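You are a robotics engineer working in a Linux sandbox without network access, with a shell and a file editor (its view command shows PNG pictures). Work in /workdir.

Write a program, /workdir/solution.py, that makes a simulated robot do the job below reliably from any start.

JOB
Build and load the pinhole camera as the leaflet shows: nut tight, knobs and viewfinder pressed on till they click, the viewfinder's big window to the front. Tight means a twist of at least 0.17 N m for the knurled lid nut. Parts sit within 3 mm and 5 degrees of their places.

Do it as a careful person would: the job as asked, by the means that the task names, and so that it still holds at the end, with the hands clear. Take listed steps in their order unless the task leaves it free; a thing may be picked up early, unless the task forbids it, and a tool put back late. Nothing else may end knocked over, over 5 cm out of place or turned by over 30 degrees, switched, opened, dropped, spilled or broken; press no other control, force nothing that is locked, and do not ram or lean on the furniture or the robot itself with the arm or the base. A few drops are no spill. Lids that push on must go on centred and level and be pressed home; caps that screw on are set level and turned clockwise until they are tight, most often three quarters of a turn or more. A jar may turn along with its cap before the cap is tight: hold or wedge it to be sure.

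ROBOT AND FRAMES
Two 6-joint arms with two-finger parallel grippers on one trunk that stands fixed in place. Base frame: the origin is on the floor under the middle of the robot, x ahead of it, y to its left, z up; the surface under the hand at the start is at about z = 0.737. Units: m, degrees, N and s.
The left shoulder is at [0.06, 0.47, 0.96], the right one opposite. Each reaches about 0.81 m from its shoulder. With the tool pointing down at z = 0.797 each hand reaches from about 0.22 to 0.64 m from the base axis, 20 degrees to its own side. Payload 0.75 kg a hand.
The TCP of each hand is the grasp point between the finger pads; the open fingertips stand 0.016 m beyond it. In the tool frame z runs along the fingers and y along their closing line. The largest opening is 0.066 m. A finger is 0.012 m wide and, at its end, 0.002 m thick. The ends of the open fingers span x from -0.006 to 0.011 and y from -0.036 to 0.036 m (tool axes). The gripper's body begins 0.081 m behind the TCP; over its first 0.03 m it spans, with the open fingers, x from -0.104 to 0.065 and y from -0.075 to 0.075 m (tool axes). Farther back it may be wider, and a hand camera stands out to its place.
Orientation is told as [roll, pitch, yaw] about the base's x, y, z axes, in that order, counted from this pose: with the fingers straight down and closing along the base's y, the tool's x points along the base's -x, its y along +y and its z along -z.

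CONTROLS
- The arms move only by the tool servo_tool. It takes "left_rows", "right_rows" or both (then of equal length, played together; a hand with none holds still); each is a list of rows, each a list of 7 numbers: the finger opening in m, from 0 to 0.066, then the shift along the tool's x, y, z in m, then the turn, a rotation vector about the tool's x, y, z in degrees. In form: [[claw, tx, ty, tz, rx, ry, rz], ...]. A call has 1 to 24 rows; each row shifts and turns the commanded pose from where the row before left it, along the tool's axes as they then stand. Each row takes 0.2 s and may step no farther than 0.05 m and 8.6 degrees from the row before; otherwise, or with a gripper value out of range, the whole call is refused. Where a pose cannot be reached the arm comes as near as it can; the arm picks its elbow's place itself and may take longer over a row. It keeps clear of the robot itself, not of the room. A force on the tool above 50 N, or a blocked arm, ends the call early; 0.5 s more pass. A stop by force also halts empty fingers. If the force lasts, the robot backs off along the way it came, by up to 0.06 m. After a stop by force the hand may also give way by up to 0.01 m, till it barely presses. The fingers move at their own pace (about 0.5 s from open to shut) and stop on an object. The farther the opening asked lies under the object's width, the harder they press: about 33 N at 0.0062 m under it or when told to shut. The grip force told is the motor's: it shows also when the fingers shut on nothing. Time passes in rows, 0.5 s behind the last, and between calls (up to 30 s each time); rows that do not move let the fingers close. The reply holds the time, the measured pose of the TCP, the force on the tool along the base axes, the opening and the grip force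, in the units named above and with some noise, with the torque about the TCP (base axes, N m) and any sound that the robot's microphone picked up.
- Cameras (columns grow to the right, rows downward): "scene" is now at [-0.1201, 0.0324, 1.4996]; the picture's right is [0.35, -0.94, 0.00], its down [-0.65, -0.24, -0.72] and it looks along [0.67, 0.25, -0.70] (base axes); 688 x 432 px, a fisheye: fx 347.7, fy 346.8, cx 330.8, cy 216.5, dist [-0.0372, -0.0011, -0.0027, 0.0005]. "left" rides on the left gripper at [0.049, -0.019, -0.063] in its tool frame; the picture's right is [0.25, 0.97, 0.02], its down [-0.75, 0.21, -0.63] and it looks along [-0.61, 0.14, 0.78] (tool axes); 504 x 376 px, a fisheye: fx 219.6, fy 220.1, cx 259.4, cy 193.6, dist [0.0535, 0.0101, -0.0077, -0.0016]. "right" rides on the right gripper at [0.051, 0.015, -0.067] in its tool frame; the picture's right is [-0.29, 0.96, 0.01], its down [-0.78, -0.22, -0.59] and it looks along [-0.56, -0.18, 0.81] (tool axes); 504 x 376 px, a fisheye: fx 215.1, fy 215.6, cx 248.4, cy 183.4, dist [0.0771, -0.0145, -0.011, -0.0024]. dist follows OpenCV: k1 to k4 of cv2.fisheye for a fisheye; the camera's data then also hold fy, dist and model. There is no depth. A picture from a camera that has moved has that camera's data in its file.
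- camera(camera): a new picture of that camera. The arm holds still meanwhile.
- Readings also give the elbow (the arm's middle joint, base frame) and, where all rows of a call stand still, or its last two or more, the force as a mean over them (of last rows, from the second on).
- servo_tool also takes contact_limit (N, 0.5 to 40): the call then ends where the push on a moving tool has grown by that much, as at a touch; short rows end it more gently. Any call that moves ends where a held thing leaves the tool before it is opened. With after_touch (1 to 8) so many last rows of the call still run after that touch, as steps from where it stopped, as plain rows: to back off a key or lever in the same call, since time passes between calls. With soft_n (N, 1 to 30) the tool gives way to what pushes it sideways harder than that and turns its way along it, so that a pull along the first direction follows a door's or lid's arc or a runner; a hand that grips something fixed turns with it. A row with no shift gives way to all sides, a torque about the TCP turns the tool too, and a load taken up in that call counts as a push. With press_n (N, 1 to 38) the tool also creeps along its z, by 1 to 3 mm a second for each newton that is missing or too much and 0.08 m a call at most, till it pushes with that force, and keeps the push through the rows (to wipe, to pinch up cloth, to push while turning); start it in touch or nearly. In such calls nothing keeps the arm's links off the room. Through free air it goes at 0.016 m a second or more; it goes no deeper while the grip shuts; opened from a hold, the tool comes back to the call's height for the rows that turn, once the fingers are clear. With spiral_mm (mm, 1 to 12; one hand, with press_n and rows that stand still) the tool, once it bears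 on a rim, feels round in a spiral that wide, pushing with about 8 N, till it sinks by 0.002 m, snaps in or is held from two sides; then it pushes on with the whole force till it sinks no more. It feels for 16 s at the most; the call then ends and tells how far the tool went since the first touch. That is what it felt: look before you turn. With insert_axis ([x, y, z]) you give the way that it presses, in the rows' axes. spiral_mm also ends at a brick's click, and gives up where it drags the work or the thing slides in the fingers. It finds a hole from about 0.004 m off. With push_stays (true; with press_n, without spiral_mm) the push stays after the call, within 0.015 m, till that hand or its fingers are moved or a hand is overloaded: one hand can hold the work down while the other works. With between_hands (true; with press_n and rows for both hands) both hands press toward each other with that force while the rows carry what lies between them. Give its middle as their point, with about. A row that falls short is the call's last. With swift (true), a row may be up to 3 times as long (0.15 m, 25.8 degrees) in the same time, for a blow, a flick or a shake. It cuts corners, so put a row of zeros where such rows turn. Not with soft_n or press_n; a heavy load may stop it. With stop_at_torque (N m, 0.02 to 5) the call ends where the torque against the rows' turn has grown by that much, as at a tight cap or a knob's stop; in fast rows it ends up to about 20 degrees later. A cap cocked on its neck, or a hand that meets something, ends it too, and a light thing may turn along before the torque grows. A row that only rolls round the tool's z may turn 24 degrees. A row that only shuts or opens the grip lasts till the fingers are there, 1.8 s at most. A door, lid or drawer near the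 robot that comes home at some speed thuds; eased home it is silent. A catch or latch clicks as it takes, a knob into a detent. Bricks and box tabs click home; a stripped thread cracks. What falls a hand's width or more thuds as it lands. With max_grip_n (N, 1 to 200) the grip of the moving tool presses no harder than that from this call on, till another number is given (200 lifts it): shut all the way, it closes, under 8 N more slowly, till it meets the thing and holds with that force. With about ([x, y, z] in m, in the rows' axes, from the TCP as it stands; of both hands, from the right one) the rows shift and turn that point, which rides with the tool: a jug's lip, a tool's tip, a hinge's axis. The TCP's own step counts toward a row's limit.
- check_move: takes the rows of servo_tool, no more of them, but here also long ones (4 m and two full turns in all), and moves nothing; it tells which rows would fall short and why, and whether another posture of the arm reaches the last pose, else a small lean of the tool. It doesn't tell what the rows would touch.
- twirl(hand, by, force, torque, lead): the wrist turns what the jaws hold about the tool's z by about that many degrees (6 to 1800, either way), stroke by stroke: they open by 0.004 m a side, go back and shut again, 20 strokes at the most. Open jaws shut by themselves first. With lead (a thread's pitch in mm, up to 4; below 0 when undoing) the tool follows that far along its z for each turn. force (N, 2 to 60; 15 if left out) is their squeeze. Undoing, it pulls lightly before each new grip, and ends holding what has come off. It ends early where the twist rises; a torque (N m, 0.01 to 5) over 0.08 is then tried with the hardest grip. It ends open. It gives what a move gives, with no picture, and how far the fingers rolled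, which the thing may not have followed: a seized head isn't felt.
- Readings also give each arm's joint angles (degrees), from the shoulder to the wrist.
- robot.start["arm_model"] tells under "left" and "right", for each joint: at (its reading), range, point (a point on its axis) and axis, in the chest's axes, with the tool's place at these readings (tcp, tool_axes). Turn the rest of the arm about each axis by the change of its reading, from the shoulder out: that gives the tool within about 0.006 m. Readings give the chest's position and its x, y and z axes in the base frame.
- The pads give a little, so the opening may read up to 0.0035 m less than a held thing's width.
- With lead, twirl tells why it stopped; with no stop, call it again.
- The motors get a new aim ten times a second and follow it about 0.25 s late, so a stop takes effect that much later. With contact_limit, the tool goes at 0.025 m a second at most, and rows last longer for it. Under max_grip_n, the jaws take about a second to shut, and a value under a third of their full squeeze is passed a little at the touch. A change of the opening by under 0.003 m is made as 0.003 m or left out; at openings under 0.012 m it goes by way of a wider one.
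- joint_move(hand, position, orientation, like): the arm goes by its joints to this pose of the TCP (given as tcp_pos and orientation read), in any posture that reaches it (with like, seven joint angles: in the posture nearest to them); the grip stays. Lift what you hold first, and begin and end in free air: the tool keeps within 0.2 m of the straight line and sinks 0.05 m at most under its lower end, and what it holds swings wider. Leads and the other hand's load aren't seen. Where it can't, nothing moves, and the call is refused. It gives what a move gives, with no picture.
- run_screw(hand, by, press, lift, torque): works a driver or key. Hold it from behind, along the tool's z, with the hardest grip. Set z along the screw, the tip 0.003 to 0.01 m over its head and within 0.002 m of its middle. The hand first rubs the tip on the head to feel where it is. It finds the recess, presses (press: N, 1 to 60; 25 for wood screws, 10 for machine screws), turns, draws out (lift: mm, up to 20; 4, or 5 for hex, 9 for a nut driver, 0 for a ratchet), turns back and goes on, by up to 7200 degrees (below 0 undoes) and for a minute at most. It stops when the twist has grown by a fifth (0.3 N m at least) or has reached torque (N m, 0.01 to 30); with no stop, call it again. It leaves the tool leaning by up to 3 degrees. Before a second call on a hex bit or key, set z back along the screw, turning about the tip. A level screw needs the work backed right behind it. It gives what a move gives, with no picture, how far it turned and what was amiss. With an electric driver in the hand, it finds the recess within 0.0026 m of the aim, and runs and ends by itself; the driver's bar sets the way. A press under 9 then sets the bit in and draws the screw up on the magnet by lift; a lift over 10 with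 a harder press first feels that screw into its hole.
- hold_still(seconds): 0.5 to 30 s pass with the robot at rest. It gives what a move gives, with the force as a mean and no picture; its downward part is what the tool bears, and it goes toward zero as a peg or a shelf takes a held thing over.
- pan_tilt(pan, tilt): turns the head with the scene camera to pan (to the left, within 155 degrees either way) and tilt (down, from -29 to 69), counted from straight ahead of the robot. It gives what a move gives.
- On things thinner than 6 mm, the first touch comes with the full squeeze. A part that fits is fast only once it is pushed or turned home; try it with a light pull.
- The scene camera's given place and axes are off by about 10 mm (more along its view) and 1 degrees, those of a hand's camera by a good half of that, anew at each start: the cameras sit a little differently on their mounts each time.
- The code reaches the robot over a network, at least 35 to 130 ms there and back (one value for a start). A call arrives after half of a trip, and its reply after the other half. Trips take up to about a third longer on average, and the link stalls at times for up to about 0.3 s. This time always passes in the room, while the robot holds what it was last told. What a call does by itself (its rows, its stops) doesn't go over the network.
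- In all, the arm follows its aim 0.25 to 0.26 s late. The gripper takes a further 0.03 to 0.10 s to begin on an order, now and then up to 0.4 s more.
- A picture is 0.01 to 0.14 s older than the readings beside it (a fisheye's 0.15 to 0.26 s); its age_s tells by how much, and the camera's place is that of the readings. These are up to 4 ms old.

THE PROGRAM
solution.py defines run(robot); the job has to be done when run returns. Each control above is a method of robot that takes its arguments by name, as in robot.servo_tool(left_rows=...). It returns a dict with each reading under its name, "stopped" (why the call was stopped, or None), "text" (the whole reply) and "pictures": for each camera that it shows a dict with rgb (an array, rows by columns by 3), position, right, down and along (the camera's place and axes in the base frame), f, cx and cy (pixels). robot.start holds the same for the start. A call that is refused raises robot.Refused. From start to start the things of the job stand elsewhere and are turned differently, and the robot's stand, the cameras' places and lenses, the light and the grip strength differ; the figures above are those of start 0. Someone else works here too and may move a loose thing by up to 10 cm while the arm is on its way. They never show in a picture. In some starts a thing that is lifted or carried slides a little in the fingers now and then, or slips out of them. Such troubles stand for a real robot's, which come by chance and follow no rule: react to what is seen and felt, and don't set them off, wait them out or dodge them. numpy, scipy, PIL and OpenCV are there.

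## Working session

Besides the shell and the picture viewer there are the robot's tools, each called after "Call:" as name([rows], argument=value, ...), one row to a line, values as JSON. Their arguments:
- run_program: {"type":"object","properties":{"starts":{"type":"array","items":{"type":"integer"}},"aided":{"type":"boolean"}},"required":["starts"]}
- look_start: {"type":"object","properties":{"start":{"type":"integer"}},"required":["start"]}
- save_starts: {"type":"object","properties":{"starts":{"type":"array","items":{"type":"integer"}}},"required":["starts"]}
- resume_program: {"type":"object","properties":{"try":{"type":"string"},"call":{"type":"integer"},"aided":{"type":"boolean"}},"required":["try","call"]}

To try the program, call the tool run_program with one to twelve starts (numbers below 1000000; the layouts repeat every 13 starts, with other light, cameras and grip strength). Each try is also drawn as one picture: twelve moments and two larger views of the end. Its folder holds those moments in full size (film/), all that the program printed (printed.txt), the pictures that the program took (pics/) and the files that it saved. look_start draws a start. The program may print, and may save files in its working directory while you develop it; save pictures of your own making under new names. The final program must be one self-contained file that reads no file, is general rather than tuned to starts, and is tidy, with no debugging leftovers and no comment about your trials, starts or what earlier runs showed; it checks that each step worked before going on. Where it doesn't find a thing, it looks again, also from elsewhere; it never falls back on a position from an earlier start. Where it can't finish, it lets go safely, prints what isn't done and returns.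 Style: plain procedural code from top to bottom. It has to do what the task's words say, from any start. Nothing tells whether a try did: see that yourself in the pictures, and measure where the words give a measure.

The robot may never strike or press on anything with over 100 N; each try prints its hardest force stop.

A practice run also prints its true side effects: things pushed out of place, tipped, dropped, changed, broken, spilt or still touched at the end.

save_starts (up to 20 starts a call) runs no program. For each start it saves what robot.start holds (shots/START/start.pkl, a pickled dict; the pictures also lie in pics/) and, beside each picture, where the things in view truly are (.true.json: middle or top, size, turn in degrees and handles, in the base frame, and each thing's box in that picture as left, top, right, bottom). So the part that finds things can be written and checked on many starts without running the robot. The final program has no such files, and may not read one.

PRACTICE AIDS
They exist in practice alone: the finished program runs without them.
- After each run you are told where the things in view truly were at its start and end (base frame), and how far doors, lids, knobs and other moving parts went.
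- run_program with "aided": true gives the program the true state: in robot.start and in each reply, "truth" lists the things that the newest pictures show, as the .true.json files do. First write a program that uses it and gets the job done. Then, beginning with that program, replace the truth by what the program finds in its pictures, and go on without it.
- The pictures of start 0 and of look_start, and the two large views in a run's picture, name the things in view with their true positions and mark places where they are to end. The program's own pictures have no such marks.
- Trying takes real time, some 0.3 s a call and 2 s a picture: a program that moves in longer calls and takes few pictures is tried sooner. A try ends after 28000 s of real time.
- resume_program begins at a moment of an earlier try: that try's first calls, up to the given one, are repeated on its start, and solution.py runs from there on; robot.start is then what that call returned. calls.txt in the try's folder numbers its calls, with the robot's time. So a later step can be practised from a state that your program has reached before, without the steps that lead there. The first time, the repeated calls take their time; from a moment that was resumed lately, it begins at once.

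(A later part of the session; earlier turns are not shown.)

```bash
cd /workdir && cat src/h_grasp.py src/i_handle.py
```

```text
# ---------------------------------------------------------------- choosing how to hold a part

PAD = np.array([3, 0, 15.4]) * MM                # the middle of the fingertips, in tool axes
ALL_ROUND = [(np.cos(a), np.sin(a), 0) for a in np.arange(0, 180, 15) * DEG]
GRIPS = {       # pinched point (mm), closing lines, width (mm), how far the tips reach past the point (mm), drawback
    "body": [((0, -2.5, 80), ALL_ROUND, 6, 6, 0)],
    "film": [((0, 0, 59), ALL_ROUND, 25, 6, 0), ((0, 0, 25), ALL_ROUND, 23.5, 6, 1)],
    "spool": [((0, 0, 61), ALL_ROUND, 25, 6, 0), ((0, 0, 25), ALL_ROUND, 13, 6, 1)],
    "mask": [((x, 0, 61), [Y], 3, 4.5, 0.03 * abs(x)) for x in (-28, -14, 0, 14, 28)] + [((x, 0, 25), [X], 6.6, 0.5, 3) for x in (-31.7, 31.7)],
    "plate": [((0, 0, 59), [Y], 1.6, 6, 0), ((0, 0, 25), [X], 30, 0, 3)],
    "shutter": [((0, 0, 63), [Y], 4, 4.5, 0), ((0, 0, 62), [X], 26, 5, 0.5), ((0, 0, 28), [X], 26, 1, 2)],
    "lid": [((x, 0, 5), [Y], 56, 3, 0.01 * abs(x)) for x in (-60, -28, 28, 60)] + [((-29, 0, 11.5), ALL_ROUND, 6.6, 2, 2)],
    "nut": [((0, 0, 6), ALL_ROUND, 22, 3, 0)],
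    "knob": [((0, 0, 23), ALL_ROUND, 22, 4, 0), ((0, 0, 7), ALL_ROUND, 6.4, 4, 0.2)],
    "finder": [((0, 0, 13), [X], 18, 5, 0), ((0, 0, 13), [Y], 26, 5, 0.1), ((0, 0, 10.5), [Z], 21, 3, 1)],
}
GRIPS["second knob"] = GRIPS["knob"]
SEATS = {       # in the leaflet's order: place on the body (mm), heights over it at which the part enters (mm), equal ways round
    "mask": ((0, 9.5, 6), [66], 2), "plate": ((0, -21.5, 6), [66], 2), "shutter": ((0, -30.55, 20), [52, 42], 1),
    "film": ((-56.1, 6, 6), [66], 24), "spool": ((56.1, 6, 6), [66], 24), "lid": ((0, 0, TOP), [19, 5.7], 1),
    "nut": ((0, -2.5, TOP + LID), [11], 24), "knob": ((-56.05, 5.9, TOP + LID - 15), [15], 24),
    "second knob": ((56.05, 5.9, TOP + LID - 15), [15], 24), "finder": ((-29, 0, TOP + LID), [6], 1),
}
INSIDE = ("mask", "plate", "film", "spool")
DROPPED_IN = (*INSIDE, "shutter")               # these slide the last of their way by their own weight
PRESSED_ON = ("knob", "second knob", "finder")
MOST_LEAN = 52 * DEG


def lean_of(pose):
    return angle_between(pose[:3, 2], -Z)


def all_grasps(job, name):
    """Every way to pinch a part: the tool's pose in the part's frame, the width pinched, and a drawback."""
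    grasps = []
    for point, closings, width, past, drawback in GRIPS[name]:
        for closing in np.vstack([closings, np.negative(closings)]):
            first = Y if abs(closing[2]) > 0.5 else -Z
            start = frame(np.cross(closing, first), closing, first, np.array(point) * job["scale"] * MM)
            for askew in (0,) if len(closings) > 1 else (0, -5, 5, -10, 10):
                for angle in np.arange(0, 360, 7.5):
                    pose = start @ turn(Y * angle * DEG) @ turn(X * askew * DEG)
                    pose = pose @ shift(past * MM * Z - PAD + 6 * MM * pose[2, 0] * X * (name == "lid"))   # flat: use the lower corner
                    grasps.append({"pose": pose, "pinch": start[:3, 3], "closing": closing, "width": width * job["scale"] * MM,
                                   "drawback": drawback + 0.12 * abs(askew)})
    return grasps


def posture_cost(job, hand, pose, rise, slack=0.0):
    """How awkward it is for an arm to work at a pose and up to a height over it (inf if it cannot)."""
    cost = 0.0
    for height in (0, rise):
        q = angles_for(job, hand, shift(height * Z) @ pose, slack)
        if q is None:
            return np.inf
        to_limit = np.minimum(q - LOWEST, HIGHEST - q) / (np.array([10, 10, 20, 30, 25, 20]) * DEG)
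        cost = max(cost, 0.6 * np.clip(1 - to_limit, 0, 2).max() + 0.15 * abs(q[3]) + 0.03 * abs(q[5]))
    return cost


def hand_room(job, hand, pose, width, name):
    """The room that a hand at a pose leaves to all but one part; the wider parts of the hand count with a margin."""
    balls = hand_skin(job, hand, width)
    balls[:, 3] += np.clip(0.08 * (PAD[2] - balls[:, 2]), 0, 5 * MM)
    balls = carried(pose, balls)
    return min(clearance(job, balls, (name,)), room_clearance(job, balls[balls[:, 3] > 2 * MM]))


def crowding_cost(room):
    return np.inf if room < 0 else max(0.0, 1 - room / (5 * MM))


def fits_round(job, hand, name, grasp):
    balls = carried(grasp["pose"], hand_skin(job, hand, grasp["width"] + 3 * MM))
    return (distance_to(job["shapes"][name], np.eye(4), balls[:, :3]) - balls[:, 3]).min() > -2.5 * MM


def pick_options(job, hand, name, pose):
    """The grasps with which a hand can reach a part at a pose, with their costs."""
    options = []
    for grasp in all_grasps(job, name):
        tool = pose @ grasp["pose"]
        if lean_of(tool) < MOST_LEAN:
            options.append((grasp["drawback"] + 1.5 * lean_of(tool) + posture_cost(job, hand, tool, 0.03), grasp))
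    return [option for option in options if option[0] < np.inf]


def tips_too_low(job, tool, opening):
    """By how much the fingertips of a tool at a pose would reach into the table."""
    tips = FINGER_TIP + Y * opening / 2
    return max(0.0, job["table"] + MM - apply(tool, np.vstack([tips, tips * (1, -1, 1)]))[:, 2].min())


def pick_opening(job, hand, name, pose, grasp):
    """The opening with which to come down on a part, and the cost of the crowding there."""
    lift = tips_too_low(job, pose @ grasp["pose"], min(OPEN, grasp["width"] + 14 * MM))
    if lift > 3 * MM or not fits_round(job, hand, name, grasp):
        return np.inf, OPEN
    openings = [(extra + 200 * lift, min(OPEN, grasp["width"] + spare * MM)) for extra, spare in ((0, 22), (0.15, 14), (0.5, 8))]
    return min((extra + crowding_cost(hand_room(job, hand, pose @ grasp["pose"], width, name)), width) for extra, width in openings)


def seat_poses(job, name):
    """The equally good poses of a part in the body's frame."""
    place, _, ways = SEATS[name]
    poses = [shift(np.array(place) * job["scale"] * MM) @ turn(Z * 2 * np.pi * k / ways) for k in range(ways)]
    if name == "nut":
        poses += [pose @ shift(2 * job["shapes"][name]["middle"]) @ turn(X * np.pi) for pose in poses]
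    return poses


def best_seating(job, hand, name, grasp, slack=0.0):
    """The cheapest way to bring a part so held to its seat: cost, seat pose in the body's frame, height of release.

    slack (an angle) eases the limits, for a grip that came out a little different from its plan."""
    rise = SEATS[name][1][0] * job["scale"] * MM + 0.012
    options = []
    for seat in seat_poses(job, name):
        tool = job["places"]["body"] @ seat @ grasp["pose"]
        if lean_of(tool) < (20 * DEG if name in ("nut", *PRESSED_ON) else MOST_LEAN) + slack:
            options.append((lean_of(tool) + posture_cost(job, hand, tool, rise, slack), seat, tool))
    best = (np.inf, None, 0.0)
    for cost, seat, tool in sorted(options, key=lambda option: option[0]):
        for drop in np.array((0, 3, 6, 9, 12, 15, 18, 22, 27, 33) if name in DROPPED_IN else (0, 2)) * MM:
            if cost + 25 * drop < best[0] and hand_room(job, hand, shift(drop * Z) @ tool, release_opening(grasp["width"]), name) > MM - 0.015 * slack:
                best = (cost + 25 * drop, seat, drop)
    return best


def release_opening(width):
    return float(np.clip(width + 7 * MM, 0.0125, OPEN))


def seating_cost(job, hand, name, grasp):
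    return best_seating(job, hand, name, grasp)[0] if grasp["drawback"] < 2 else np.inf


def plan_grasp(job, name, then=lambda hand, grasp: 0.0):
    """The best hand, grasp and opening for picking a part up, or None. then(hand, grasp) is the cost of what is to follow."""
    least, plan, pose = np.inf, None, job["places"][name]
    options = [(cost, hand, grasp) for hand in HANDS for cost, grasp in pick_options(job, hand, name, pose)]
    for cost, hand, grasp in sorted(options, key=lambda option: option[0]):
        if cost > least - 0.1:
            break
        crowding, opening = pick_opening(job, hand, name, pose, grasp)
        cost += crowding + (then(hand, grasp) if cost + crowding < least else 0)
        if cost < least:
            least, plan = cost, {**grasp, "hand": hand, "opening": opening, "cost": cost}
    return plan


def grasp_of(job, hand):
    return {"pose": inv(job[hand]["held"]), "width": job[hand]["held_width"]}
# ---------------------------------------------------------------- picking up and setting down

def freedom(pose, shifts, turns, about=(0, 0, 0), axes=np.eye(3)):
    """Steps (mm and degrees, along given axes) that a pose may take; the turns are about a point of its own frame."""
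    lever = -pose[:3, :3] @ about
    steps = [np.append(axis * size * MM, 0 * X) for axis, size in zip(axes.T, shifts)]
    return np.array(steps + [np.append(np.cross(axis, lever), axis) * size * DEG for axis, size in zip(axes.T, turns)]).T


def surroundings(job, name):
    """All other things, as (shape, pose) pairs."""
    held = {job[hand]["holds"]: tool_pose(job, hand) @ job[hand]["held"] for hand in HANDS if job[hand]["holds"]}
    return [(job["shapes"][other], pose) for other, pose in {**job["places"], **held}.items() if other != name]


def refit(job, views, name, pose, steps, enough=0.7, tries=8):
    """The best fit of a thing's edges near a pose, from several starts if the first is poor."""
    best = None
    for guess in np.random.default_rng(1).normal(size=(tries, steps.shape[1])) * np.linspace(0, 1.5, tries)[:, None] ** 0.5:
        found = fit_edges(views, job["shapes"][name], moved(pose, steps @ guess), steps, surroundings(job, name), (10, 6, 3, 2), pose)
        if best is None or found["share"] > best["share"] + 0.02:
            best = found
        if best["share"] > enough:
            break
    return best


def update_place(job, views, name, spread=4):
    """Fit a resting thing near its known place. Gives whether it is there. A part in a holder keeps the place of its nest."""
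    pose = job["places"][name]
    found = refit(job, views, name, pose, freedom(pose, (spread, spread, 1.5 * len(views)), (0.4, 0.4, spread)))
    note("  place", name, found["share"], found["count"], gap(pose, found["pose"])[:3] / MM, gap(pose, found["pose"])[3:] / DEG)
    if found["share"] > SEEN and not holder_of(job, name):
        job["places"][name] = found["pose"]
    return found["share"] > SEEN


def update_holder(job, views, holder):
    """Fit a holder near its known place, and move what stands in it along with it. Gives whether it was seen."""
    before, inside = job["places"][holder], [name for name in job["places"] if holder_of(job, name) == holder]
    seen = update_place(job, views, holder, 6)
    for name in inside:
        job["places"][name] = job["places"][holder] @ inv(before) @ job["places"][name]
    return seen


def update_held(job, views, hand):
    """Fit the pose of the held part in the fingers, and keep the fit if it is good."""
    arm, tool = job[hand], tool_pose(job, hand)
    pose = tool @ arm["held"]
    steps = freedom(pose, (2.5, 0.4, 1.5), (2.5, 3, 1), apply(inv(arm["held"]), PAD - 4 * MM * Z), tool[:3, :3])
    found = refit(job, views, arm["holds"], pose, steps, 0.6)
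    note("  held", arm["holds"], found["share"], found["count"], gap(arm["held"], inv(tool) @ found["pose"])[:3] / MM, gap(arm["held"], inv(tool) @ found["pose"])[3:] / DEG)
    if found["share"] > 0.8 * SEEN:
        arm["held"] = inv(tool) @ found["pose"]
    return found["share"] > 0.8 * SEEN


def squeezed(held, grasp):
    """The pose in the tool that a part takes when the pads centre and square it."""
    pinch = apply(held, grasp["pinch"])
    closing = held[:3, :3] @ grasp["closing"]
    return shift(pinch * (1, 0, 1)) @ turn(np.cross(closing, Y)) @ shift(-pinch) @ held


def close_on(job, hand, name, grasp, pose):
    """Shut the fingers on a part at a pose. Gives whether they hold it."""
    arm = job[hand]
    set_claw(job, hand, 0)
    pause(job, hand, 2)
    note("  closed", name, arm["width"] / MM, grasp["width"] / MM, gap(inv(grasp["pose"]), inv(tool_pose(job, hand)) @ pose)[:3] / MM)
    if abs(arm["width"] + 1.5 * MM - grasp["width"]) > 4 * MM:
        return False
    arm.update(holds=name, held=squeezed(inv(tool_pose(job, hand)) @ pose, grasp), taken_from=pose,
               held_width=grasp["width"], grip_width=arm["width"])
    job["places"].pop(name, None)
    return True


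def still_holds(job, hand):
    arm = job[hand]
    return bool(arm["holds"]) and arm["width"] > max(0.2 * MM, min(0.5 * arm["grip_width"], arm["grip_width"] - 3 * MM))


def rise(job, hand, height, pace=0.01):
    return height <= 0 or glide(job, hand, shift(height * Z) @ tool_pose(job, hand), pace)


def look_twice(job, hand, posture):
    """Go to a posture, taking a picture with the hand turned aside and one there. No pictures if the arm doesn't get there."""
    views = []
    for spin in () if posture is None else sorted(np.array([80, -80, 50, -50]) * DEG, key=lambda spin: (-abs(spin), abs(posture[5] + spin))):
        turned = posture + np.eye(6)[5] * spin
        if abs(turned[5]) < HIGHEST[5] and arm_clearance(job, hand, turned) > 8 * MM and travel(job, hand, turned):
            views.append(snap(job, hand))
            break
    return views + [snap(job, hand)] if travel(job, hand, posture) else []


def come_down(job, hand, goal):
    """Lower the open fingers round a part, to a pose. Gives whether they got there."""
    glide(job, hand, shift(0.018 * Z) @ goal, 0.008)
    settle(job, hand, shift(0.018 * Z) @ goal, PAD, 1.2 * MM, 0, 3 * MM, 6)
    if length(landing(job, hand, shift(0.018 * Z) @ goal, PAD)[1][:2]) > 4 * MM:
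        return False
    glide(job, hand, shift(2 * MM * Z) @ goal, 0.005)
    settle(job, hand, goal, PAD, 1.2 * MM, 0, 1.1 * MM, 10)
    height, miss, _ = landing(job, hand, goal, PAD)
    note("  down", height / MM, miss[:2] / MM)
    return abs(height) < 3 * MM and length(miss[:2]) < 3.5 * MM


def holder_came_along(job, hand, holder):
    """Whether a holder hangs on the part that is being drawn out of it."""
    view, pose = snap(job, hand), job["places"][holder]
    nest = apply(inv(pose), job[hand]["taken_from"][:3, 3])
    step = (tool_pose(job, hand) @ job[hand]["held"] - job[hand]["taken_from"])[:3, 3]
    lifted = shift(step) @ pose
    resting = refit(job, [view], holder, pose, freedom(pose, (4, 4, 0.2), (0.1, 0.1, 4)))
    hanging = refit(job, [view], holder, lifted, freedom(lifted, (2, 2, 0.5), (5, 5, 3), nest), 0.75, 12)
    note("  came along", resting["share"], resting["count"], hanging["share"], (apply(hanging["pose"], nest) - apply(pose, nest))[2] / MM)
    return hanging["share"] > max(0.6, resting["share"] + 0.15) and (apply(hanging["pose"], nest) - apply(pose, nest))[2] > 0.6 * step[2]


def pick(job, name, plan):
    """Pick a part up as planned, checking its place from just above. Gives whether the hand holds it."""
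    hand, holder = plan["hand"], holder_of(job, name)
    park(job, OTHER[hand])
    views = look_twice(job, hand, angles_for(job, hand, shift(0.03 * Z) @ job["places"][name] @ plan["pose"]))
    if not views or holder and not update_holder(job, views, holder) or not update_place(job, views, name):
        forget(job, name)
        return False
    pose = job["places"][name]
    goal = shift(tips_too_low(job, pose @ plan["pose"], plan["opening"]) * Z) @ pose @ plan["pose"]
    set_claw(job, hand, plan["opening"])
    if come_down(job, hand, goal) and close_on(job, hand, name, plan, pose):
        rise(job, hand, 0.012 if name == "body" else 0.022, 0.004)
        if not (holder and still_holds(job, hand) and holder_came_along(job, hand, holder)):
            return still_holds(job, hand)
        glide(job, hand, goal, 0.004, free=False)
        job[hand]["holds"], job["places"][name] = None, pose
    set_claw(job, hand, plan["opening"])
    rise(job, hand, 0.03)
    set_claw(job, hand, OPEN)
    return False


def let_go(job, hand, height=0.035):
    """Open the fingers a little, lift the hand clear and open it wide."""
    arm = job[hand]
    set_claw(job, hand, release_opening(arm["held_width"]))
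    arm["holds"] = None
    rise(job, hand, height)
    set_claw(job, hand, OPEN)


def set_down(job, hand, pose):
    """Stand the held thing on the table at a pose."""
    arm = job[hand]
    name, goal = arm["holds"], pose @ inv(arm["held"])
    above = angles_for(job, hand, shift(0.012 * Z) @ goal, 5 * DEG)
    if not travel(job, hand, above) or not still_holds(job, hand):
        return False
    settle(job, hand, shift(0.008 * Z) @ goal, PAD, 2 * MM, 0, 2 * MM, 3)
    glide(job, hand, shift(-3 * MM * Z) @ goal, 0.003, free=False)
    job["places"][name] = shift(gap(goal, tool_pose(job, hand))[:3] * (1, 1, 0)) @ pose
    let_go(job, hand)
    return True


def free_spots(job, hand, name, pose, grasp, wanted):
    """Places on the table, nearest to a wanted one first, where a hand can stand a part that now rests at a pose."""
    upright = shift(*-pose[:2, 3], job["table"] - part_skin(job, name, pose)[:, 2].min()) @ pose
    opening = release_opening(grasp["width"])
    room = min(0.008, hand_room(job, hand, pose @ grasp["pose"], opening, name) - 2 * MM)
    points = np.mgrid[0.27:0.62:0.03, -0.5:0.51:0.03].reshape(2, -1).T
    for x, y in points[np.argsort(np.linalg.norm(points - wanted, axis=1))]:
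        spots = [shift(x, y, 0) @ turn(Z * yaw * DEG) @ upright for yaw in range(0, 360, 30)]
        costs = [posture_cost(job, hand, spot @ grasp["pose"], 0.03) for spot in spots]
        for cost, spot in sorted(zip(costs, spots), key=lambda option: option[0])[:3]:
            skin = part_skin(job, name, spot)
            if cost < np.inf and skin[:, 0].min() > 0.26 and not crowded(job, name, spot, 0.035) and not at_work_spot(job, skin):
                if hand_room(job, hand, spot @ grasp["pose"], opening, name) > room:
                    yield spot


def crowded(job, name, pose, room=0.015):
    """Whether a thing at a pose would lie too near, or on top of, another."""
    others = np.array([other[:3, 3] + 5 * MM * Z for key, other in job["places"].items() if key != name])
    return min(clearance(job, part_skin(job, name, pose), (name,)), distance_to(job["shapes"][name], pose, others).min()) < room


def at_work_spot(job, points):
    """Whether points lie where the body is worked on."""
    return bool(np.all(np.abs(apply(inv(job["work_spot"]), points[:, :3])[:, :2]) < (0.115, 0.06), 1).any())


def put_aside(job, hand, toward):
    """Stand the held thing on a free place toward one arm, on the face it was resting on. Gives whether that worked."""
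    arm = job[hand]
    spots = free_spots(job, hand, arm["holds"], arm["taken_from"], grasp_of(job, hand), (0.38, -0.2 * SIDE[toward]))
    return any(still_holds(job, hand) and set_down(job, hand, spot) for _, spot in zip(range(5), spots))


def free_hand(job, hand):
    """Empty a hand: put aside what it holds, or open it if that has slipped out."""
    if job[hand]["holds"] and not put_aside(job, hand, hand) and not still_holds(job, hand):
        note("LOST", job[hand]["holds"])
        job[hand]["holds"] = None
        rise(job, hand, 0.02)
        set_claw(job, hand, OPEN)


def move_part(job, name, plan, toward):
    """Pick a part up and stand it within easy reach of one arm, off the work spot. Gives whether that worked."""
    note("move", name, plan["hand"], float(plan["cost"]), lean_of(job["places"][name] @ plan["pose"]) / DEG, toward)
    return pick(job, name, plan) and put_aside(job, plan["hand"], toward)


def move_to(job, name, goals):
    """Stand a thing at the first of some poses that a hand can take it to. Gives whether that worked."""
    for goal in goals:
        plan = plan_grasp(job, name, lambda hand, grasp: posture_cost(job, hand, goal @ grasp["pose"], 0.03))
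        note("move to", goal[:2, 3] / MM, heading(goal[:, 0]) / DEG, plan and (plan["hand"], round(float(plan["cost"]), 2), round(lean_of(job["places"][name] @ plan["pose"]) / DEG)))
        if plan:
            hand = plan["hand"]
            if not pick(job, name, plan):
                return False
            update_held(job, [snap(job, hand)], hand)
            if set_down(job, hand, goal) and not update_place(job, [snap(job, hand)], name, 8):
                forget(job, name)
            return name in job["places"]
    return False


SEEN = 0.45
```

```bash
cd /workdir && cat src/d_arm.py src/f_space.py
```

```text
# ---------------------------------------------------------------- the arms' kinematics

SIDE = {"left": -1, "right": 1}
SHOULDER = {"left": np.array([0.06, 0.47, 0.96]), "right": np.array([0.06, -0.47, 0.96])}
UPPER_ARM = np.array([0.05955, 0, 0.3])
FOREARM = 0.3
WRIST = 0.1997
LOWEST = np.array([-100, -60, 27, -168, 12, -168]) * DEG
HIGHEST = np.array([100, 66, 150, 168, 120, 168]) * DEG
SAG = np.array([0, 1.5, 0.3, 0, 0, 0]) * DEG              # how far a joint rests from its aim, at half a metre's reach
PLAY = np.array([0.17, 1.1, 0.4, 0.17, 0.17, 0.15]) * DEG   # how far its aim must lead before it moves
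IDLE_TORQUES = np.array([0, 0.8, 0])
STIFFNESS = np.array([120, 150, 250, 60, 60, 16.0])         # N m per radian


def arm_frames(hand, q):
    """Pose of each joint and of the tool, and the joints' axes."""
    s = SIDE[hand]
    steps = ((SHOULDER[hand], s * Z, q[0]), (0 * X, Y, q[1]), (UPPER_ARM, Y, q[2] - np.pi / 2),
             (FOREARM * X, s * X, q[3]), (0 * X, Y, q[4]), (0 * X, s * X, q[5]), (WRIST * X, Y, np.pi / 2))
    pose, poses, axes = np.eye(4), [], []
    for link, axis, angle in steps:
        joint = turn(axis * angle)
        joint[:3, 3] = link
        pose = pose @ joint
        poses.append(pose)
        axes.append(pose[:3, :3] @ axis)
    return poses, np.array(axes[:6])


def arm_pose(hand, q):
    return arm_frames(hand, q)[0][-1]


def arm_jacobian(hand, q, point=(0, 0, 0)):
    """Motion of a point of the tool (given in tool axes) and the tool's turn, per joint."""
    poses, axes = arm_frames(hand, q)
    levers = apply(poses[-1], point) - np.array([p[:3, 3] for p in poses[:6]])
    return np.vstack([np.cross(axes, levers).T, axes.T])


def arm_angles(hand, pose):
    """Joint angles for a tool pose, or None beyond the arm's length."""
    wrist = pose[:3, 3] - WRIST * pose[:3, 2] - SHOULDER[hand]
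    far, upper = length(wrist), length(UPPER_ARM)
    if not 0.1 < far < upper + FOREARM:
        return None
    from_up = np.arccos(wrist[2] / far)
    shoulder = from_up - np.arccos((upper ** 2 + far ** 2 - FOREARM ** 2) / (2 * upper * far)) - np.arctan2(*UPPER_ARM[::2])
    forearm = from_up + np.arccos((FOREARM ** 2 + far ** 2 - upper ** 2) / (2 * FOREARM * far))
    m = (turn(Z * heading(wrist)) @ turn(Y * (forearm - np.pi / 2))).T @ pose @ turn(-Y * np.pi / 2)
    s = SIDE[hand]
    return np.array([s * heading(wrist), shoulder, forearm - shoulder, s * np.arctan2(m[1, 0], -m[2, 0]),
                     np.arccos(np.clip(m[0, 0], -1, 1)), s * np.arctan2(m[0, 1], m[0, 2])])


def angles_for(job, hand, pose, slack=0.0):
    """The joint readings that put the real tool at a pose, or None. slack widens the joints' ranges."""
    q = arm_angles(hand, pose)
    if q is None:
        return None
    q = wrap(q - job[hand]["offsets"])
    return q if np.all(q > LOWEST - slack) and np.all(q < HIGHEST + slack) else None


def tool_pose(job, hand, q=None):
    """Where the tool really is, by the calibrated arm."""
    return arm_pose(hand, (job[hand]["q"] if q is None else q) + job[hand]["offsets"])


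# ---------------------------------------------------------------- moving soft joints with friction

def read_pose(reading, hand):
    pose = shift(reading[hand + "_tcp_pos"])
    pose[:3, :3] = Rotation.from_euler("xyz", reading[hand + "_orientation"], degrees=True).as_matrix() * (-1, 1, -1)
    return pose


def take_reading(job, reading):
    """Keep a reply's joint angles (refined by the finer TCP reading), openings, motor torques and sounds."""
    job["reading"] = reading
    for hand in HANDS:
        arm = job[hand]
        q = np.delete(reading[hand + "_joint angles"], 2) * DEG
        weights = 1 / np.repeat([0.05 * MM, 0.03 * DEG], 3)
        slopes = arm_jacobian(hand, q) * weights[:, None]
        miss = gap(arm_pose(hand, q), read_pose(reading, hand)) * weights
        arm["q"] = q + np.linalg.solve(slopes.T @ slopes + np.eye(6) / (0.05 * DEG) ** 2, slopes.T @ miss)
        arm["width"] = reading[hand + "_grip_width"]
        arm["torques"] = arm_jacobian(hand, arm["q"], -WRIST * Z)[:3].T @ reading.get(hand + "_mean force", reading[hand + "_force"])
    job["sounds"] += [reading["heard"]] if "heard" in reading else []
    return reading


def load_share(hand, q):
    """Sag and friction of the shoulder grow with the arm's reach."""
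    share = np.ones(6)
    share[1] = length(apply(arm_pose(hand, q), -0.13 * Z)[:2] - SHOULDER[hand][:2]) / 0.5
    return share


def find_aim(job, hand):
    """After the robot has set its own aim, work out from the motor torques where that lies."""
    arm = job[hand]
    take_reading(job, job["robot"].servo_tool(**{hand + "_rows": [[arm["claw"], 0, 0, 0, 0, 0, 0]] * 5}))
    lead = -SAG * load_share(hand, arm["q"])
    lead[1:3] -= (arm["torques"][1:3] - IDLE_TORQUES[1:]) / STIFFNESS[1:3]
    arm.update(lead=-SAG, aim_q=arm["q"] + lead, aim=arm_pose(hand, arm["q"] + lead))


def strained(job, hand):
    """Whether an arm's motors work against more than their friction and their load."""
    arm = job[hand]
    most = np.array([2.5, 5.8, 4.3]) * np.maximum(load_share(hand, arm["q"])[:3], 1) + np.array([0, 2.5, 1.5]) * (arm["holds"] == "body")
    return bool(np.any(np.abs(arm["torques"][:3] - IDLE_TORQUES) > most))


def send(job, hand, aims, pace=0.04, **options):
    """Lead the arm's aim through joint angles. Gives False if the call was cut short."""
    arm = job[hand]
    steps = []
    aim, last = arm["aim"], arm["aim_q"]
    for goal in aims:
        pieces = [arm_pose(hand, q) for q in np.linspace(last, goal, 7)]
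        speed = 6 * np.abs([gap(a, b) for a, b in zip(pieces, pieces[1:])])
        count = max(np.linalg.norm(speed[:, :3], axis=1).max() / pace, np.linalg.norm(speed[:, 3:], axis=1).max() / (8 * DEG))
        for q in np.linspace(last, goal, int(count) + 2)[1:]:
            row = gap(np.eye(4), inv(aim) @ arm_pose(hand, q)) * (count > 0)
            row = np.concatenate([row[:3].round(4), (row[3:] / DEG).round(2)])
            aim = aim @ shift(row[:3]) @ turn(row[3:] * DEG)
            steps.append(([float(arm["claw"]), *row.tolist()], aim, q))
        last = goal
    for first in range(0, len(steps), 24):
        chunk = steps[first:first + 24]
        reply = take_reading(job, job["robot"].servo_tool(**{hand + "_rows": [s[0] for s in chunk]}, **options))
        _, arm["aim"], arm["aim_q"] = chunk[-1]
        if reply["stopped"] or "out of reach" in reply["text"]:
            find_aim(job, hand)
            return False
    return True


def learn_leads(job, hand, before, goal, way):
    """From how the joints that were driven one way missed their goals, learn their sag and friction and where their aims lie."""
    arm, share = job[hand], load_share(hand, goal)
    most = 0.8 * DEG + 0.15 * np.abs(goal - before)[:3].max()
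    stuck = way * (arm["q"] - before) < 0.02 * DEG
    miss = (np.clip((goal - arm["q"]) / share, -most, most) + stuck * way * 0.02 * DEG) * (way != 0)
    turned_round = (way != arm["way"]) & (np.abs(goal - before) > 0.6 * DEG)
    widening = np.clip(arm["play"] + 0.15 * miss * way * turned_round, 0.6 * PLAY, 1.5 * PLAY) - arm["play"]
    lead = arm["lead"] + 0.8 * miss - widening * way
    arm.update(play=arm["play"] + widening, lead=np.clip(lead, -1.3 * SAG - 0.3 * DEG, -0.7 * SAG + 0.3 * DEG))
    if np.any(lead != arm["lead"]):
        arm["aim_q"] = arm["aim_q"] - (lead - arm["lead"]) * share
        arm["aim"] = arm_pose(hand, arm["aim_q"])


def drive(job, hand, path, pace=0.04, joints=np.ones(6, bool), free=True):
    """Take some joints through a path, leading their aims by sag and friction; the others keep their aims.

    Gives False if the move was cut short or, where it was to end in free air, ends against something."""
    arm = job[hand]
    before = last = arm["q"]
    aims, way = [], arm["way"] * ~joints
    for q in path:
        moving = joints & (np.abs(q - last) > 0.03 * DEG)
        way, last = np.where(moving, np.sign(q - last), way), np.where(moving, q, last)
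        lead = (arm["lead"] + way * arm["play"]) * load_share(hand, q)
        if len(path) > 1 and not aims:
            aims.append(np.where(joints, before + lead, arm["aim_q"]))
        aims.append(np.where(joints, q + lead, arm["aim_q"]))
    went = send(job, hand, aims + [aims[-1]] * 3, pace) and not (free and strained(job, hand))
    if went and free:
        learn_leads(job, hand, before, last, way * joints)
    note("  STRAINED", hand, arm["torques"][:3]) if not went else None
    arm["way"] = way
    return went


def pause(job, hand, rows=1):
    return send(job, hand, [job[hand]["aim_q"]] * rows)


def relax(job, hand):
    """Let an arm rest where it is, pushing no way."""
    return drive(job, hand, [job[hand]["q"]], 0.01, free=False)


def set_claw(job, hand, opening, **options):
    job[hand]["claw"] = float(np.clip(opening, 0, OPEN))
    return send(job, hand, [job[hand]["aim_q"]] * 2, **options)


def glide(job, hand, goal, pace=0.02, free=True):
    """Move the tool along a straight line."""
    start = tool_pose(job, hand)
    step = gap(start, goal)
    count = int(max(length(step[:3]) / 0.02, length(step[3:]) / (7 * DEG))) + 2
    path = [angles_for(job, hand, moved(start, step * k / count), 5 * DEG) for k in range(1, count + 1)]
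    path = [q for q in path if q is not None]
    return bool(path) and drive(job, hand, path, pace, free=free)


def landing(job, hand, goal, point):
    """For a point of the tool: its height over its goal, its miss if the shoulder alone lowered it, and its motion per joint."""
    miss = gap(tool_pose(job, hand) @ shift(point), goal @ shift(point))
    slopes = arm_jacobian(hand, job[hand]["q"] + job[hand]["offsets"], point)
    return -miss[2], miss - slopes[:, 1] * miss[2] / slopes[2, 1], slopes


def wrist_step(slopes, miss):
    """The step of the wrist's joints and the shoulder that makes up a miss in place and heading."""
    step = np.zeros(6)
    step[[1, 3, 4, 5]] = np.linalg.lstsq(slopes[np.ix_([0, 1, 2, 5], [1, 3, 4, 5])], miss[[0, 1, 2, 5]], rcond=0.01)[0]
    return step


def settle(job, hand, goal, point, within, over=0.0, leeway=1.5 * MM, tries=10):
    """Nudge the joints, last those of the wrist alone, till a point of the tool hangs at a height over where goal has it."""
    for attempt in range(tries + 1):
        height, miss, slopes = landing(job, hand, goal, point)
        step = wrist_step(slopes, miss)
        askew = length((miss - slopes @ step)[3:]) > 0.7 * DEG + 8 * within
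        level = abs(height - over) < leeway and (over == 0 or job[hand]["way"][1] > 0)
        lift = over - height if over == 0 else over + 1.5 * leeway - height if height < over - 0.5 * leeway else min(over - height, -MM)
        if length(miss[:2]) < within and abs(miss[5]) < 0.1 * DEG + 10 * within and level and not askew:
            return True
        if askew:
            step = np.linalg.solve(slopes.T @ slopes + 1e-6 * np.eye(6), slopes.T @ miss)
        step[1] = (step[1] + lift / slopes[2, 1]) * (askew or not level)
        least = np.append(np.array([0.6 * MM] * 3 + [0.5 * within] * 2) / np.linalg.norm(slopes[:3, :5], axis=0), 0.2 * DEG)
        step = np.clip(0.85 * step, -4 * DEG, 4 * DEG) * (np.abs(step) > least)
        if attempt == tries or not drive(job, hand, [job[hand]["q"] + step], joints=step != 0):
            break
    return False


def sink(job, hand, depth):
    """Lower the tool with the shoulder alone. Where something stops it, it bears on that with half a newton per mm left."""
    arm = job[hand]
    step = np.eye(6)[1] * -depth / arm_jacobian(hand, arm["q"] + arm["offsets"])[2, 1]
    return drive(job, hand, [arm["q"] + step], 0.004, step != 0, False)
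# ---------------------------------------------------------------- keeping clear of things

def finger_skin():
    """Balls (x, y, z, radius) that cover one finger; y counts from its pad."""
    balls = []
    for back in np.array([0, 3, 7, 12, 18, 25, 35, 47, 60, 75.4]) * MM:
        corners = FINGER_TIP + (FINGER_ROOT - FINGER_TIP) * back / (75.4 * MM)
        corners[:, 0] = np.where(corners[:, 0] < 0, np.minimum(corners[:, 0], -6 * MM), np.maximum(corners[:, 0], 10 * MM))
        ring = np.vstack([corners, (corners + np.roll(corners, 1, 0)) / 2])
        balls += [(*point, 0.1 * back) for point in ring]
    return np.array(balls)


def ball_block(xs, ys, zs, radius):
    return np.array([(x, y, z, radius) for x in xs for y in ys for z in zs]) * MM


FINGER_SKIN = finger_skin()
HAND_SKIN = np.vstack([ball_block((-14, 14), range(-63, 64, 21), (-97, -122), 20),       # the fingers' rail
                       ball_block((-82, -50), (-10, 10), (-103, -132), 26),               # the block on its back
                       ball_block([45], (-12, 12), [-98], 22), ball_block([0], [0], (-160, -200), 48)])
PLATFORM = (0.2, 0.84)          # front and top of the plate that the arms stand on
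JOINT_LEVERS = (0.6, 0.6, 0.4, 0.25, 0.25, 0.1)
PARKED = np.array([0, -35, 110, 0, 95, 0]) * DEG


def hand_skin(job, hand, width):
    fingers = FINGER_SKIN + (0, width / 2, 0, 0)
    return np.vstack([fingers, fingers * (1, -1, 1, 1), HAND_SKIN, np.append(job[hand]["mount"][:3, 3], 20 * MM)])


def part_skin(job, name, pose, radius=0.0):
    points = job["shapes"][name]["edge_points"]
    points = apply(pose, points[::len(points) // 150 + 1])
    return np.column_stack([points, np.full(len(points), radius)])


def carried(pose, balls):
    return np.column_stack([apply(pose, balls[:, :3]), balls[:, 3]])


def arm_skin(job, hand, q):
    """Balls that cover the forearm, the hand and what it holds."""
    arm = job[hand]
    poses, _ = arm_frames(hand, q + arm["offsets"])
    balls = [carried(poses[-1], hand_skin(job, hand, arm["width"]))]
    balls.append(np.column_stack([np.linspace(poses[2][:3, 3], poses[3][:3, 3], 7), np.full(7, 45 * MM)]))
    if arm["holds"]:
        balls.append(part_skin(job, arm["holds"], poses[-1] @ arm["held"]))
    return np.vstack(balls)


def distance_to(shape, pose, points):
    """Signed distance of points from a shape."""
    local = np.abs(apply(inv(pose), points)[:, None] - shape["centres"])
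    flat = np.stack([np.hypot(local[..., 0], local[..., 1]), 0 * local[..., 1], local[..., 2]], -1)
    beyond = np.where(shape["round"][:, None], flat, local) - shape["halves"]
    return (np.linalg.norm(np.maximum(beyond, 0), axis=2) + np.minimum(beyond.max(2), 0)).min(1)


def room_clearance(job, balls):
    x, z, radius = balls[:, 0], balls[:, 2], balls[:, 3]
    return float((np.minimum(z - job["table"] - job["unknown_height"], np.maximum(x - PLATFORM[0], z - PLATFORM[1])) - radius).min())


def clearance(job, balls, ignore=()):
    """Least distance of balls from the things on the table, up to 4 cm."""
    least = 0.04
    for name, pose in job["places"].items():
        shape = job["shapes"][name]
        close = balls[np.linalg.norm(balls[:, :3] - apply(pose, shape["middle"]), axis=1) - balls[:, 3] < shape["radius"] + least]
        doubt = (0.01 if len(job["sightings"]) > 3 else 0.05) * (name == "leaflet")
        if name not in ignore and len(close):
            least = min(least, float((distance_to(shape, pose, close[:, :3]) - close[:, 3]).min()) - doubt)
    return least


def balls_apart(balls, others):
    return float((cdist(balls[:, :3], others[:, :3]) - balls[:, 3:] - others[:, 3]).min())


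def arms_apart(job, hand, q):
    """Least distance of an arm at some joint angles from the other arm."""
    other = arm_skin(job, OTHER[hand], job[OTHER[hand]]["q"])
    return balls_apart(arm_skin(job, hand, q), other[other[:, 3] > MM])


def arm_clearance(job, hand, q):
    """Least distance of an arm from the room, the things and the other arm."""
    balls = arm_skin(job, hand, q)
    return min(room_clearance(job, balls), clearance(job, balls), arms_apart(job, hand, q))


def is_clear(job, hand, a, b, ends, wanted):
    """Whether the joints can go straight from a to b with the wanted room, or near the path's ends with what these have."""
    for q in job["dice"].permutation(np.linspace(a, b, int(np.abs(b - a) @ JOINT_LEVERS / 0.022) + 2)):
        if arm_clearance(job, hand, q) < min(wanted, *(room - 3 * MM + 3 * wanted * np.abs(q - end) @ JOINT_LEVERS for end, room in ends)):
            return False
    return True


def raised(job, hand, q, height):
    """The joint angles with the wrist lifted, and drawn in where the arm is too short, the tool keeping its direction."""
    pose = tool_pose(job, hand, q)
    inward = unit((SHOULDER[hand] - pose[:3, 3]) * (1, 1, 0))
    for pull in (0, 0.15, 0.3, 0.5, 0.8):
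        lifted = angles_for(job, hand, shift(height * (Z + pull * inward)) @ pose, 3 * DEG)
        if lifted is not None and np.abs(lifted - q).max() < 60 * DEG and lifted[2] > min(q[2] - 2 * DEG, 42 * DEG):
            return lifted
    return q - np.array([0, 1.7 * height, 0, 0, 0, 0])


def withdrawn(job, hand, q, height, back, aside):
    """The joint angles with the hand drawn back toward its shoulder, lifted, and swung toward its own side."""
    pose = tool_pose(job, hand, q)
    nearer = angles_for(job, hand, shift(back * unit((SHOULDER[hand] + 0.2 * X - pose[:3, 3]) * (1, 1, 0))) @ pose, 3 * DEG)
    q = raised(job, hand, nearer if nearer is not None and np.abs(nearer - q).max() < 80 * DEG else q, height)
    return q - np.array([2 * aside, 0, 0, 0, 0, 0])


DETOURS = [(0.05, 0, 0), (0.1, 0, 0), (0.01, 0.06, 0), (0.01, 0, 0.05), (0.16, 0, 0), (0.05, 0.07, 0), (0.06, 0, 0.07),
           (0.03, 0.13, 0), (0.02, 0, 0.14), (0.1, 0.15, 0), (0.12, 0, 0.14), (0.06, 0.1, 0.15)]


def route(job, hand, goal):
    """A path to joint angles, higher or wider where the direct one passes close to something. None if all are blocked."""
    start = job[hand]["q"]
    ends = [(q, arm_clearance(job, hand, q)) for q in (start, goal)]
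    for wanted in (0.035, 0.02, 0.008):
        if is_clear(job, hand, start, goal, ends, wanted):
            return [(start + goal) / 2, goal]
        corners = ([], [])
        for detour in DETOURS:
            for side, end in enumerate((start, goal)):
                corner = withdrawn(job, hand, end, *detour)
                if is_clear(job, hand, end, corner, ends, wanted):
                    corners[side].append(corner)
                    for partner in corners[1 - side]:
                        first, second = (partner, corner) if side else (corner, partner)
                        if is_clear(job, hand, first, second, ends, wanted):
                            return [first] * 3 + [second] * 3 + [(second + 2 * goal) / 3, goal]
    note("  no path", hand)
    return None


def travel(job, hand, goal):
    """Take an arm to joint angles by a free path. Gives whether it got there."""
    path = None if goal is None else route(job, hand, goal)
    if path is None or not drive(job, hand, path):
        return False
    return np.abs(job[hand]["q"] - goal) @ JOINT_LEVERS < 0.02 or drive(job, hand, [goal])


def park(job, hand):
    return np.abs(job[hand]["q"] - PARKED).max() < 5 * DEG or travel(job, hand, PARKED)


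# ---------------------------------------------------------------- choosing where to look from

def tool_axes(bearing, lean, spin):
    """The tool leaning from straight down toward a bearing, and spun about its own axis."""
    return turn(Z * bearing) @ turn(-Y * lean) @ turn(Z * spin) @ np.diag([-1.0, 1, -1, 1])


def hidden_by_things(job, eye, point, ignore):
    way = unit(point - eye)[None]
    return any(cast(job["shapes"][name], apply(inv(pose), eye), way @ pose[:3, :3])[0][0] < length(point - eye)
               for name, pose in job["places"].items() if name not in ignore)


def look_poses(job, hand, point, distance, slope, bearing, ignore, room):
    """Free postures, best first, that show a point from about a distance, looking down at about a slope and along a bearing."""
    mount = job[hand]["mount"]
    sight = unit(np.array([0.0, 0, 0.06]) - mount[:3, 3])
    outward = heading(point - SHOULDER[hand])
    options = []
    for lean, side in [(0, 0)] + [(a, b) for a in (15, 30, 45, 60, 75) for b in range(-90, 91, 30 if a < 40 else 15)]:
        for spin in range(-160, 161, 20 if lean < 20 else 40):
            axes = tool_axes(outward + side * DEG, lean * DEG, spin * DEG)
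            way = axes[:3, :3] @ sight
            cost = 2 * abs(np.arcsin(-way[2]) - slope) + 0.2 * lean * DEG
            cost += 0 if bearing is None else 2.5 * np.cos(slope) * abs(wrap(heading(way) - bearing))
            for farther in (0, 0.03, 0.07) if cost < 2.5 else ():
                eye = point - way * (distance + farther)
                q = angles_for(job, hand, shift(eye - axes[:3, :3] @ mount[:3, 3]) @ axes)
                if q is not None:
                    options.append((cost + 9 * farther + 0.1 * np.abs(q - job[hand]["q"]).max(), q, eye))
    for _, q, eye in sorted(options, key=lambda option: option[0]):
        if not hidden_by_things(job, eye, point, ignore) and arm_clearance(job, hand, q) >= room:
            yield q


def look_at(job, hand, point, distance, slope=55 * DEG, bearing=None, ignore=(), room=0.02):
    """Take a picture of a point with a hand's camera. None if the hand gets nowhere near."""
    for _ in range(2):
        for _, q in zip(range(4), look_poses(job, hand, point, distance, slope, bearing, ignore, room)):
            if travel(job, hand, q):
                return snap(job, hand)
        park(job, hand)
    return None


def nearest_hand(point):
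    return "left" if point[1] > 0 else "right"
```

View /workdir/runs/026_start4/film.png

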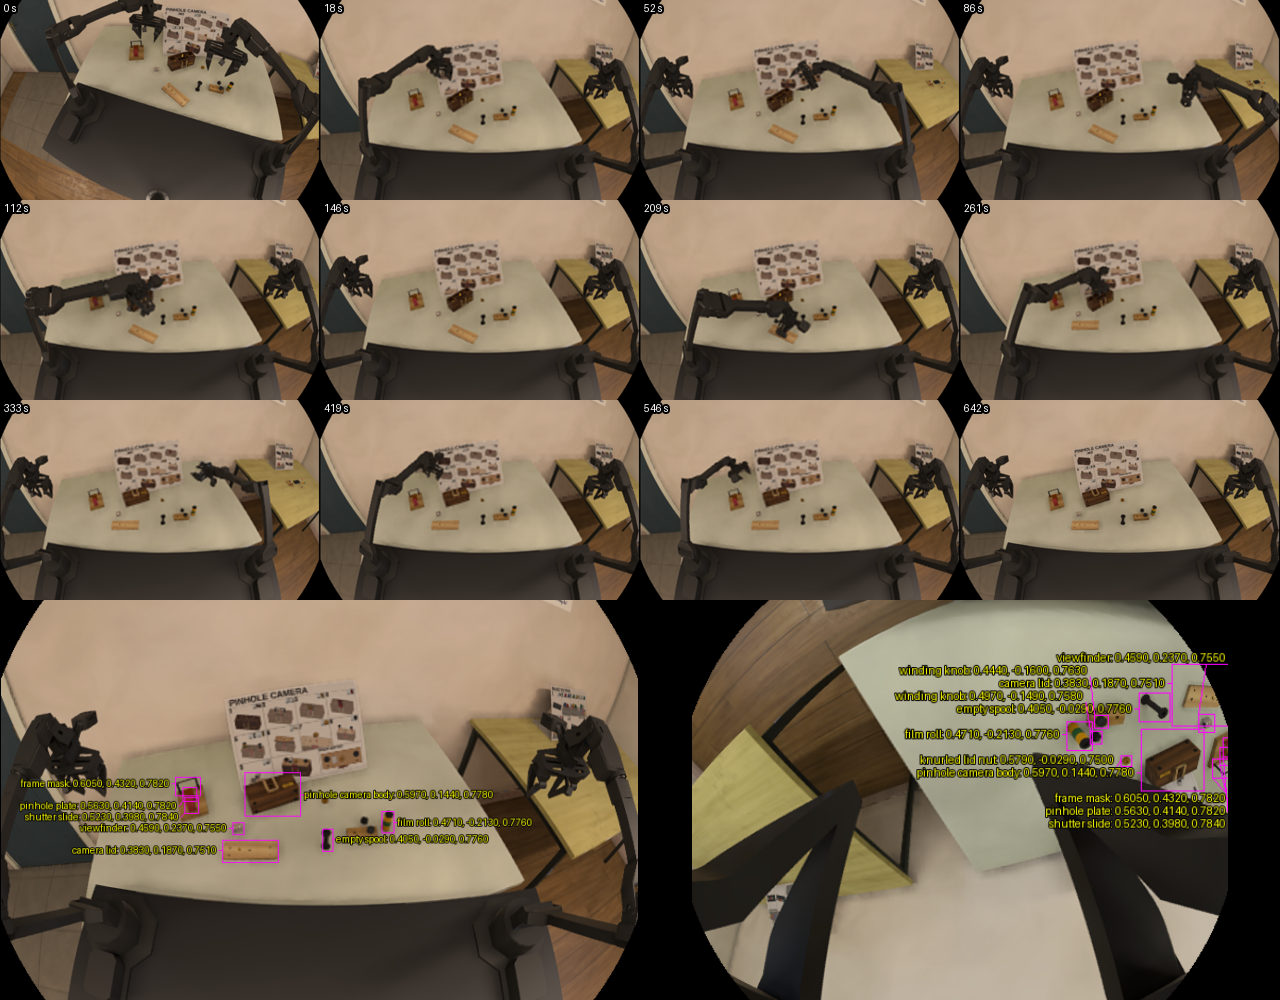

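```bash
cd /workdir && ./n 026_7 573 600 | cut -c1-220; echo; ./n 026_7 100 160 | cut -c1-330; echo; ./n 026_3 104 136 | cut -c1-330; echo; ./n 026_11 902 970 'hover' | cut -c1-200
```

```text
573 place body 0.849 244 [0.9 0 1.5] [0.8 -0.4 -0.1]
573 FITTED lid TRUE off [-0.2 -1.1 0.8] yaw 0 tilt 0
573 fetch nut right 0.944 15.1
573 no path left
578 place nut 0.883 288 [-0.4 0.2 0.7] [1 -0.1 -0.5]
582 down -0.267 [-0.4 0.8]
584 closed nut 21.8 23.5 [-0.1 -1.1 -0.5]
585 seat nut right True 0
586 STRAINED right [-9.8 6 5.4]
586 seat nut right True 0
587 STRAINED right [-10 5.5 3.4]
587 seat nut right True 0
588 STRAINED right [-10.5 6.1 5.5]
588 seat nut right True 0
589 STRAINED right [-10.2 6 4.8]
589 seat nut right True 0
590 STRAINED right [-10 6.1 3.3]
590 seat nut right True 0
591 STRAINED right [-10.6 6.9 3.9]
591 seat nut right True 0
592 STRAINED right [-10.1 6.5 3.6]
592 seat nut right True 0
593 STRAINED right [-10.4 6.7 4.3]
593 seat nut right True 0
594 STRAINED right [-10 6 4.7]
594 seat nut right True 0
595 STRAINED right [-10 6 4.4]
595 seat nut right True 0
595 cpu 62.3

102 bring body [] [-249.4 1.8 0 0 0 90.6]
102 move to [330 0] -75 ('right', 1.26, 38)
107 place body 0.801 1082 [-0.6 -0.3 -0.4] [0.1 -0.1 -0.1]
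124 down -0.396 [-0.7 0.1]
126 closed body 5.3 6.41 [2.9 -0.9 0.1]
128 held body 0.719 259 [0 -0.6 -0.6] [0.3 -0.1 -0.7]
129 REPLY servo_tool {'stopped in row 5 (right hand)': 'the force on the tool passed its limit at 50 N (the readings are from after the stop); the commanded pose is now the measured one'}
130 STRAINED right [0.1 0.1 -1.4]
131 REPLY servo_tool {'stopped in row 7 (right hand)': 'the force on the tool passed its limit at 50 N (the readings are from after the stop); the commanded pose is now the measured one'}
132 STRAINED right [0.2 0.4 -1.3]
138 bring body [] [-60.5 409.5 1.3 -0.1 -0.1 0.6]
138 move to [330 0] -75 ('right', 0.07, 0)
143 place body 0.783 1348 [-0.4 1.1 -0.6] [-0.2 0.1 0.1]
147 down 0.124 [0.3 0.4]
149 closed body 5.3 6.41 [-0.7 0.2 -0.5]
151 held body 0.671 534 [0 0.5 -0.7] [-0.1 -0.4 0]
159 place body 0.817 741 [0.9 1.4 1.8] [0.5 0 0.3]
159 bring body [] [-2.4 -1.4 -1.8 -0.5 0 -0.3]

104 bring body [] [-257.8 -97.4 0 0 0 108.7]
104 move to [330 0] -75 ('left', 0.87, 23)
109 place body 0.946 1122 [-0.2 0.2 0.2] [0.1 -0.1 0]
112 down 0.449 [-0.4 -0.8]
114 closed body 4.9 6.04 [0.1 0.6 0.6]
116 held body 0.919 364 [0.7 -0.1 -0.1] [0.3 0.2 0]
117 REPLY servo_tool {'stopped in row 5 (left hand)': 'the force on the tool passed its limit at 50 N (the readings are from after the stop); the commanded pose is now the measured one'}
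118 STRAINED left [-0.2 0.3 -1.2]
119 REPLY servo_tool {'stopped in row 7 (left hand)': 'the force on the tool passed its limit at 50 N (the readings are from after the stop); the commanded pose is now the measured one'}
120 STRAINED left [0.3 0.3 0.1]
121 REPLY servo_tool {'stopped in row 4 (left hand)': 'the force on the tool passed its limit at 50 N (the readings are from after the stop); the commanded pose is now the measured one'}
122 STRAINED left [0.2 0.6 2.7]
123 REPLY servo_tool {'stopped in row 4 (left hand)': 'the force on the tool passed its limit at 50 N (the readings are from after the stop); the commanded pose is now the measured one'}
124 STRAINED left [-0.1 0.7 -0.2]
130 bring body [] [-89.6 -96.9 1.3 0.1 -0.1 -161.3]
130 move to [330 0] -75 ('left', 0.08, 0)
135 place body 0.223 1309 [-7.3 -3.5 -0.4] [-0.6 0 9.2]
135 forget body None

902 place body 0.82 563 [-0.6 0.7 -0.1] [-0.1 0.2 1]
902 FITTED knob TRUE off [0.9 -0.2 1.4] yaw -164 tilt 0
902 fetch second knob right 0.031 0.769
908 place knob holder 0.941 540 [-0.3 1 1.4] [0.3 0.1 0.1]
908 place second knob 0.994 170 [0.3 0.4 -1.6] [0.1 0.1 0.2]
912 down -0.075 [-0.5 -0.4]
914 closed second knob 20.5 22 [0 -0.4 -0.8]
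916 came along 0.942 204 0.761 20
916 seat second knob right True 0
924 sight 3 0.876 [0 -0.1 1.1 0.8 0 0] body [0.3 0.2 0.2]
929 rub -7.58 [-0.9 -1.2 0.4] -2.91
936 sight 3 0.915 [0 0.1 -0.1 -0.6 -0.3 0] body [-0.4 -0.1 -0.5]
936 entered [0 -0.2 7.6 -0.9 0.6 0] [15]
937 rub -1.07 [1.1 0.7 -0.2] -4.65
938 press 3 [-5.6 -9.2 12.1] [56.8 5.1 86.3]
939 press 6 [0 -0.6 19.4] [56.9 5.2 86.2]
940 press 9 [5 5.8 24.3] [56.9 5.3 86.2]
941 press 12 [-2.5 -4.7 25.2] [56.9 5.3 86.2]
942 press 15 [-3.4 -6.2 30.2] [56.9 5.3 86.2]
943 press 18 [1.8 1.8 36] [56.9 5.4 86.2]
944 press 21 [0.4 0 39] [56.9 5.5 86.2]
945 press 24 [-7.2 -11.8 40.5] [56.9 5.5 86.2]
946 press 27 [0 -0.8 47.4] [56.7 5.6 86.2]
```

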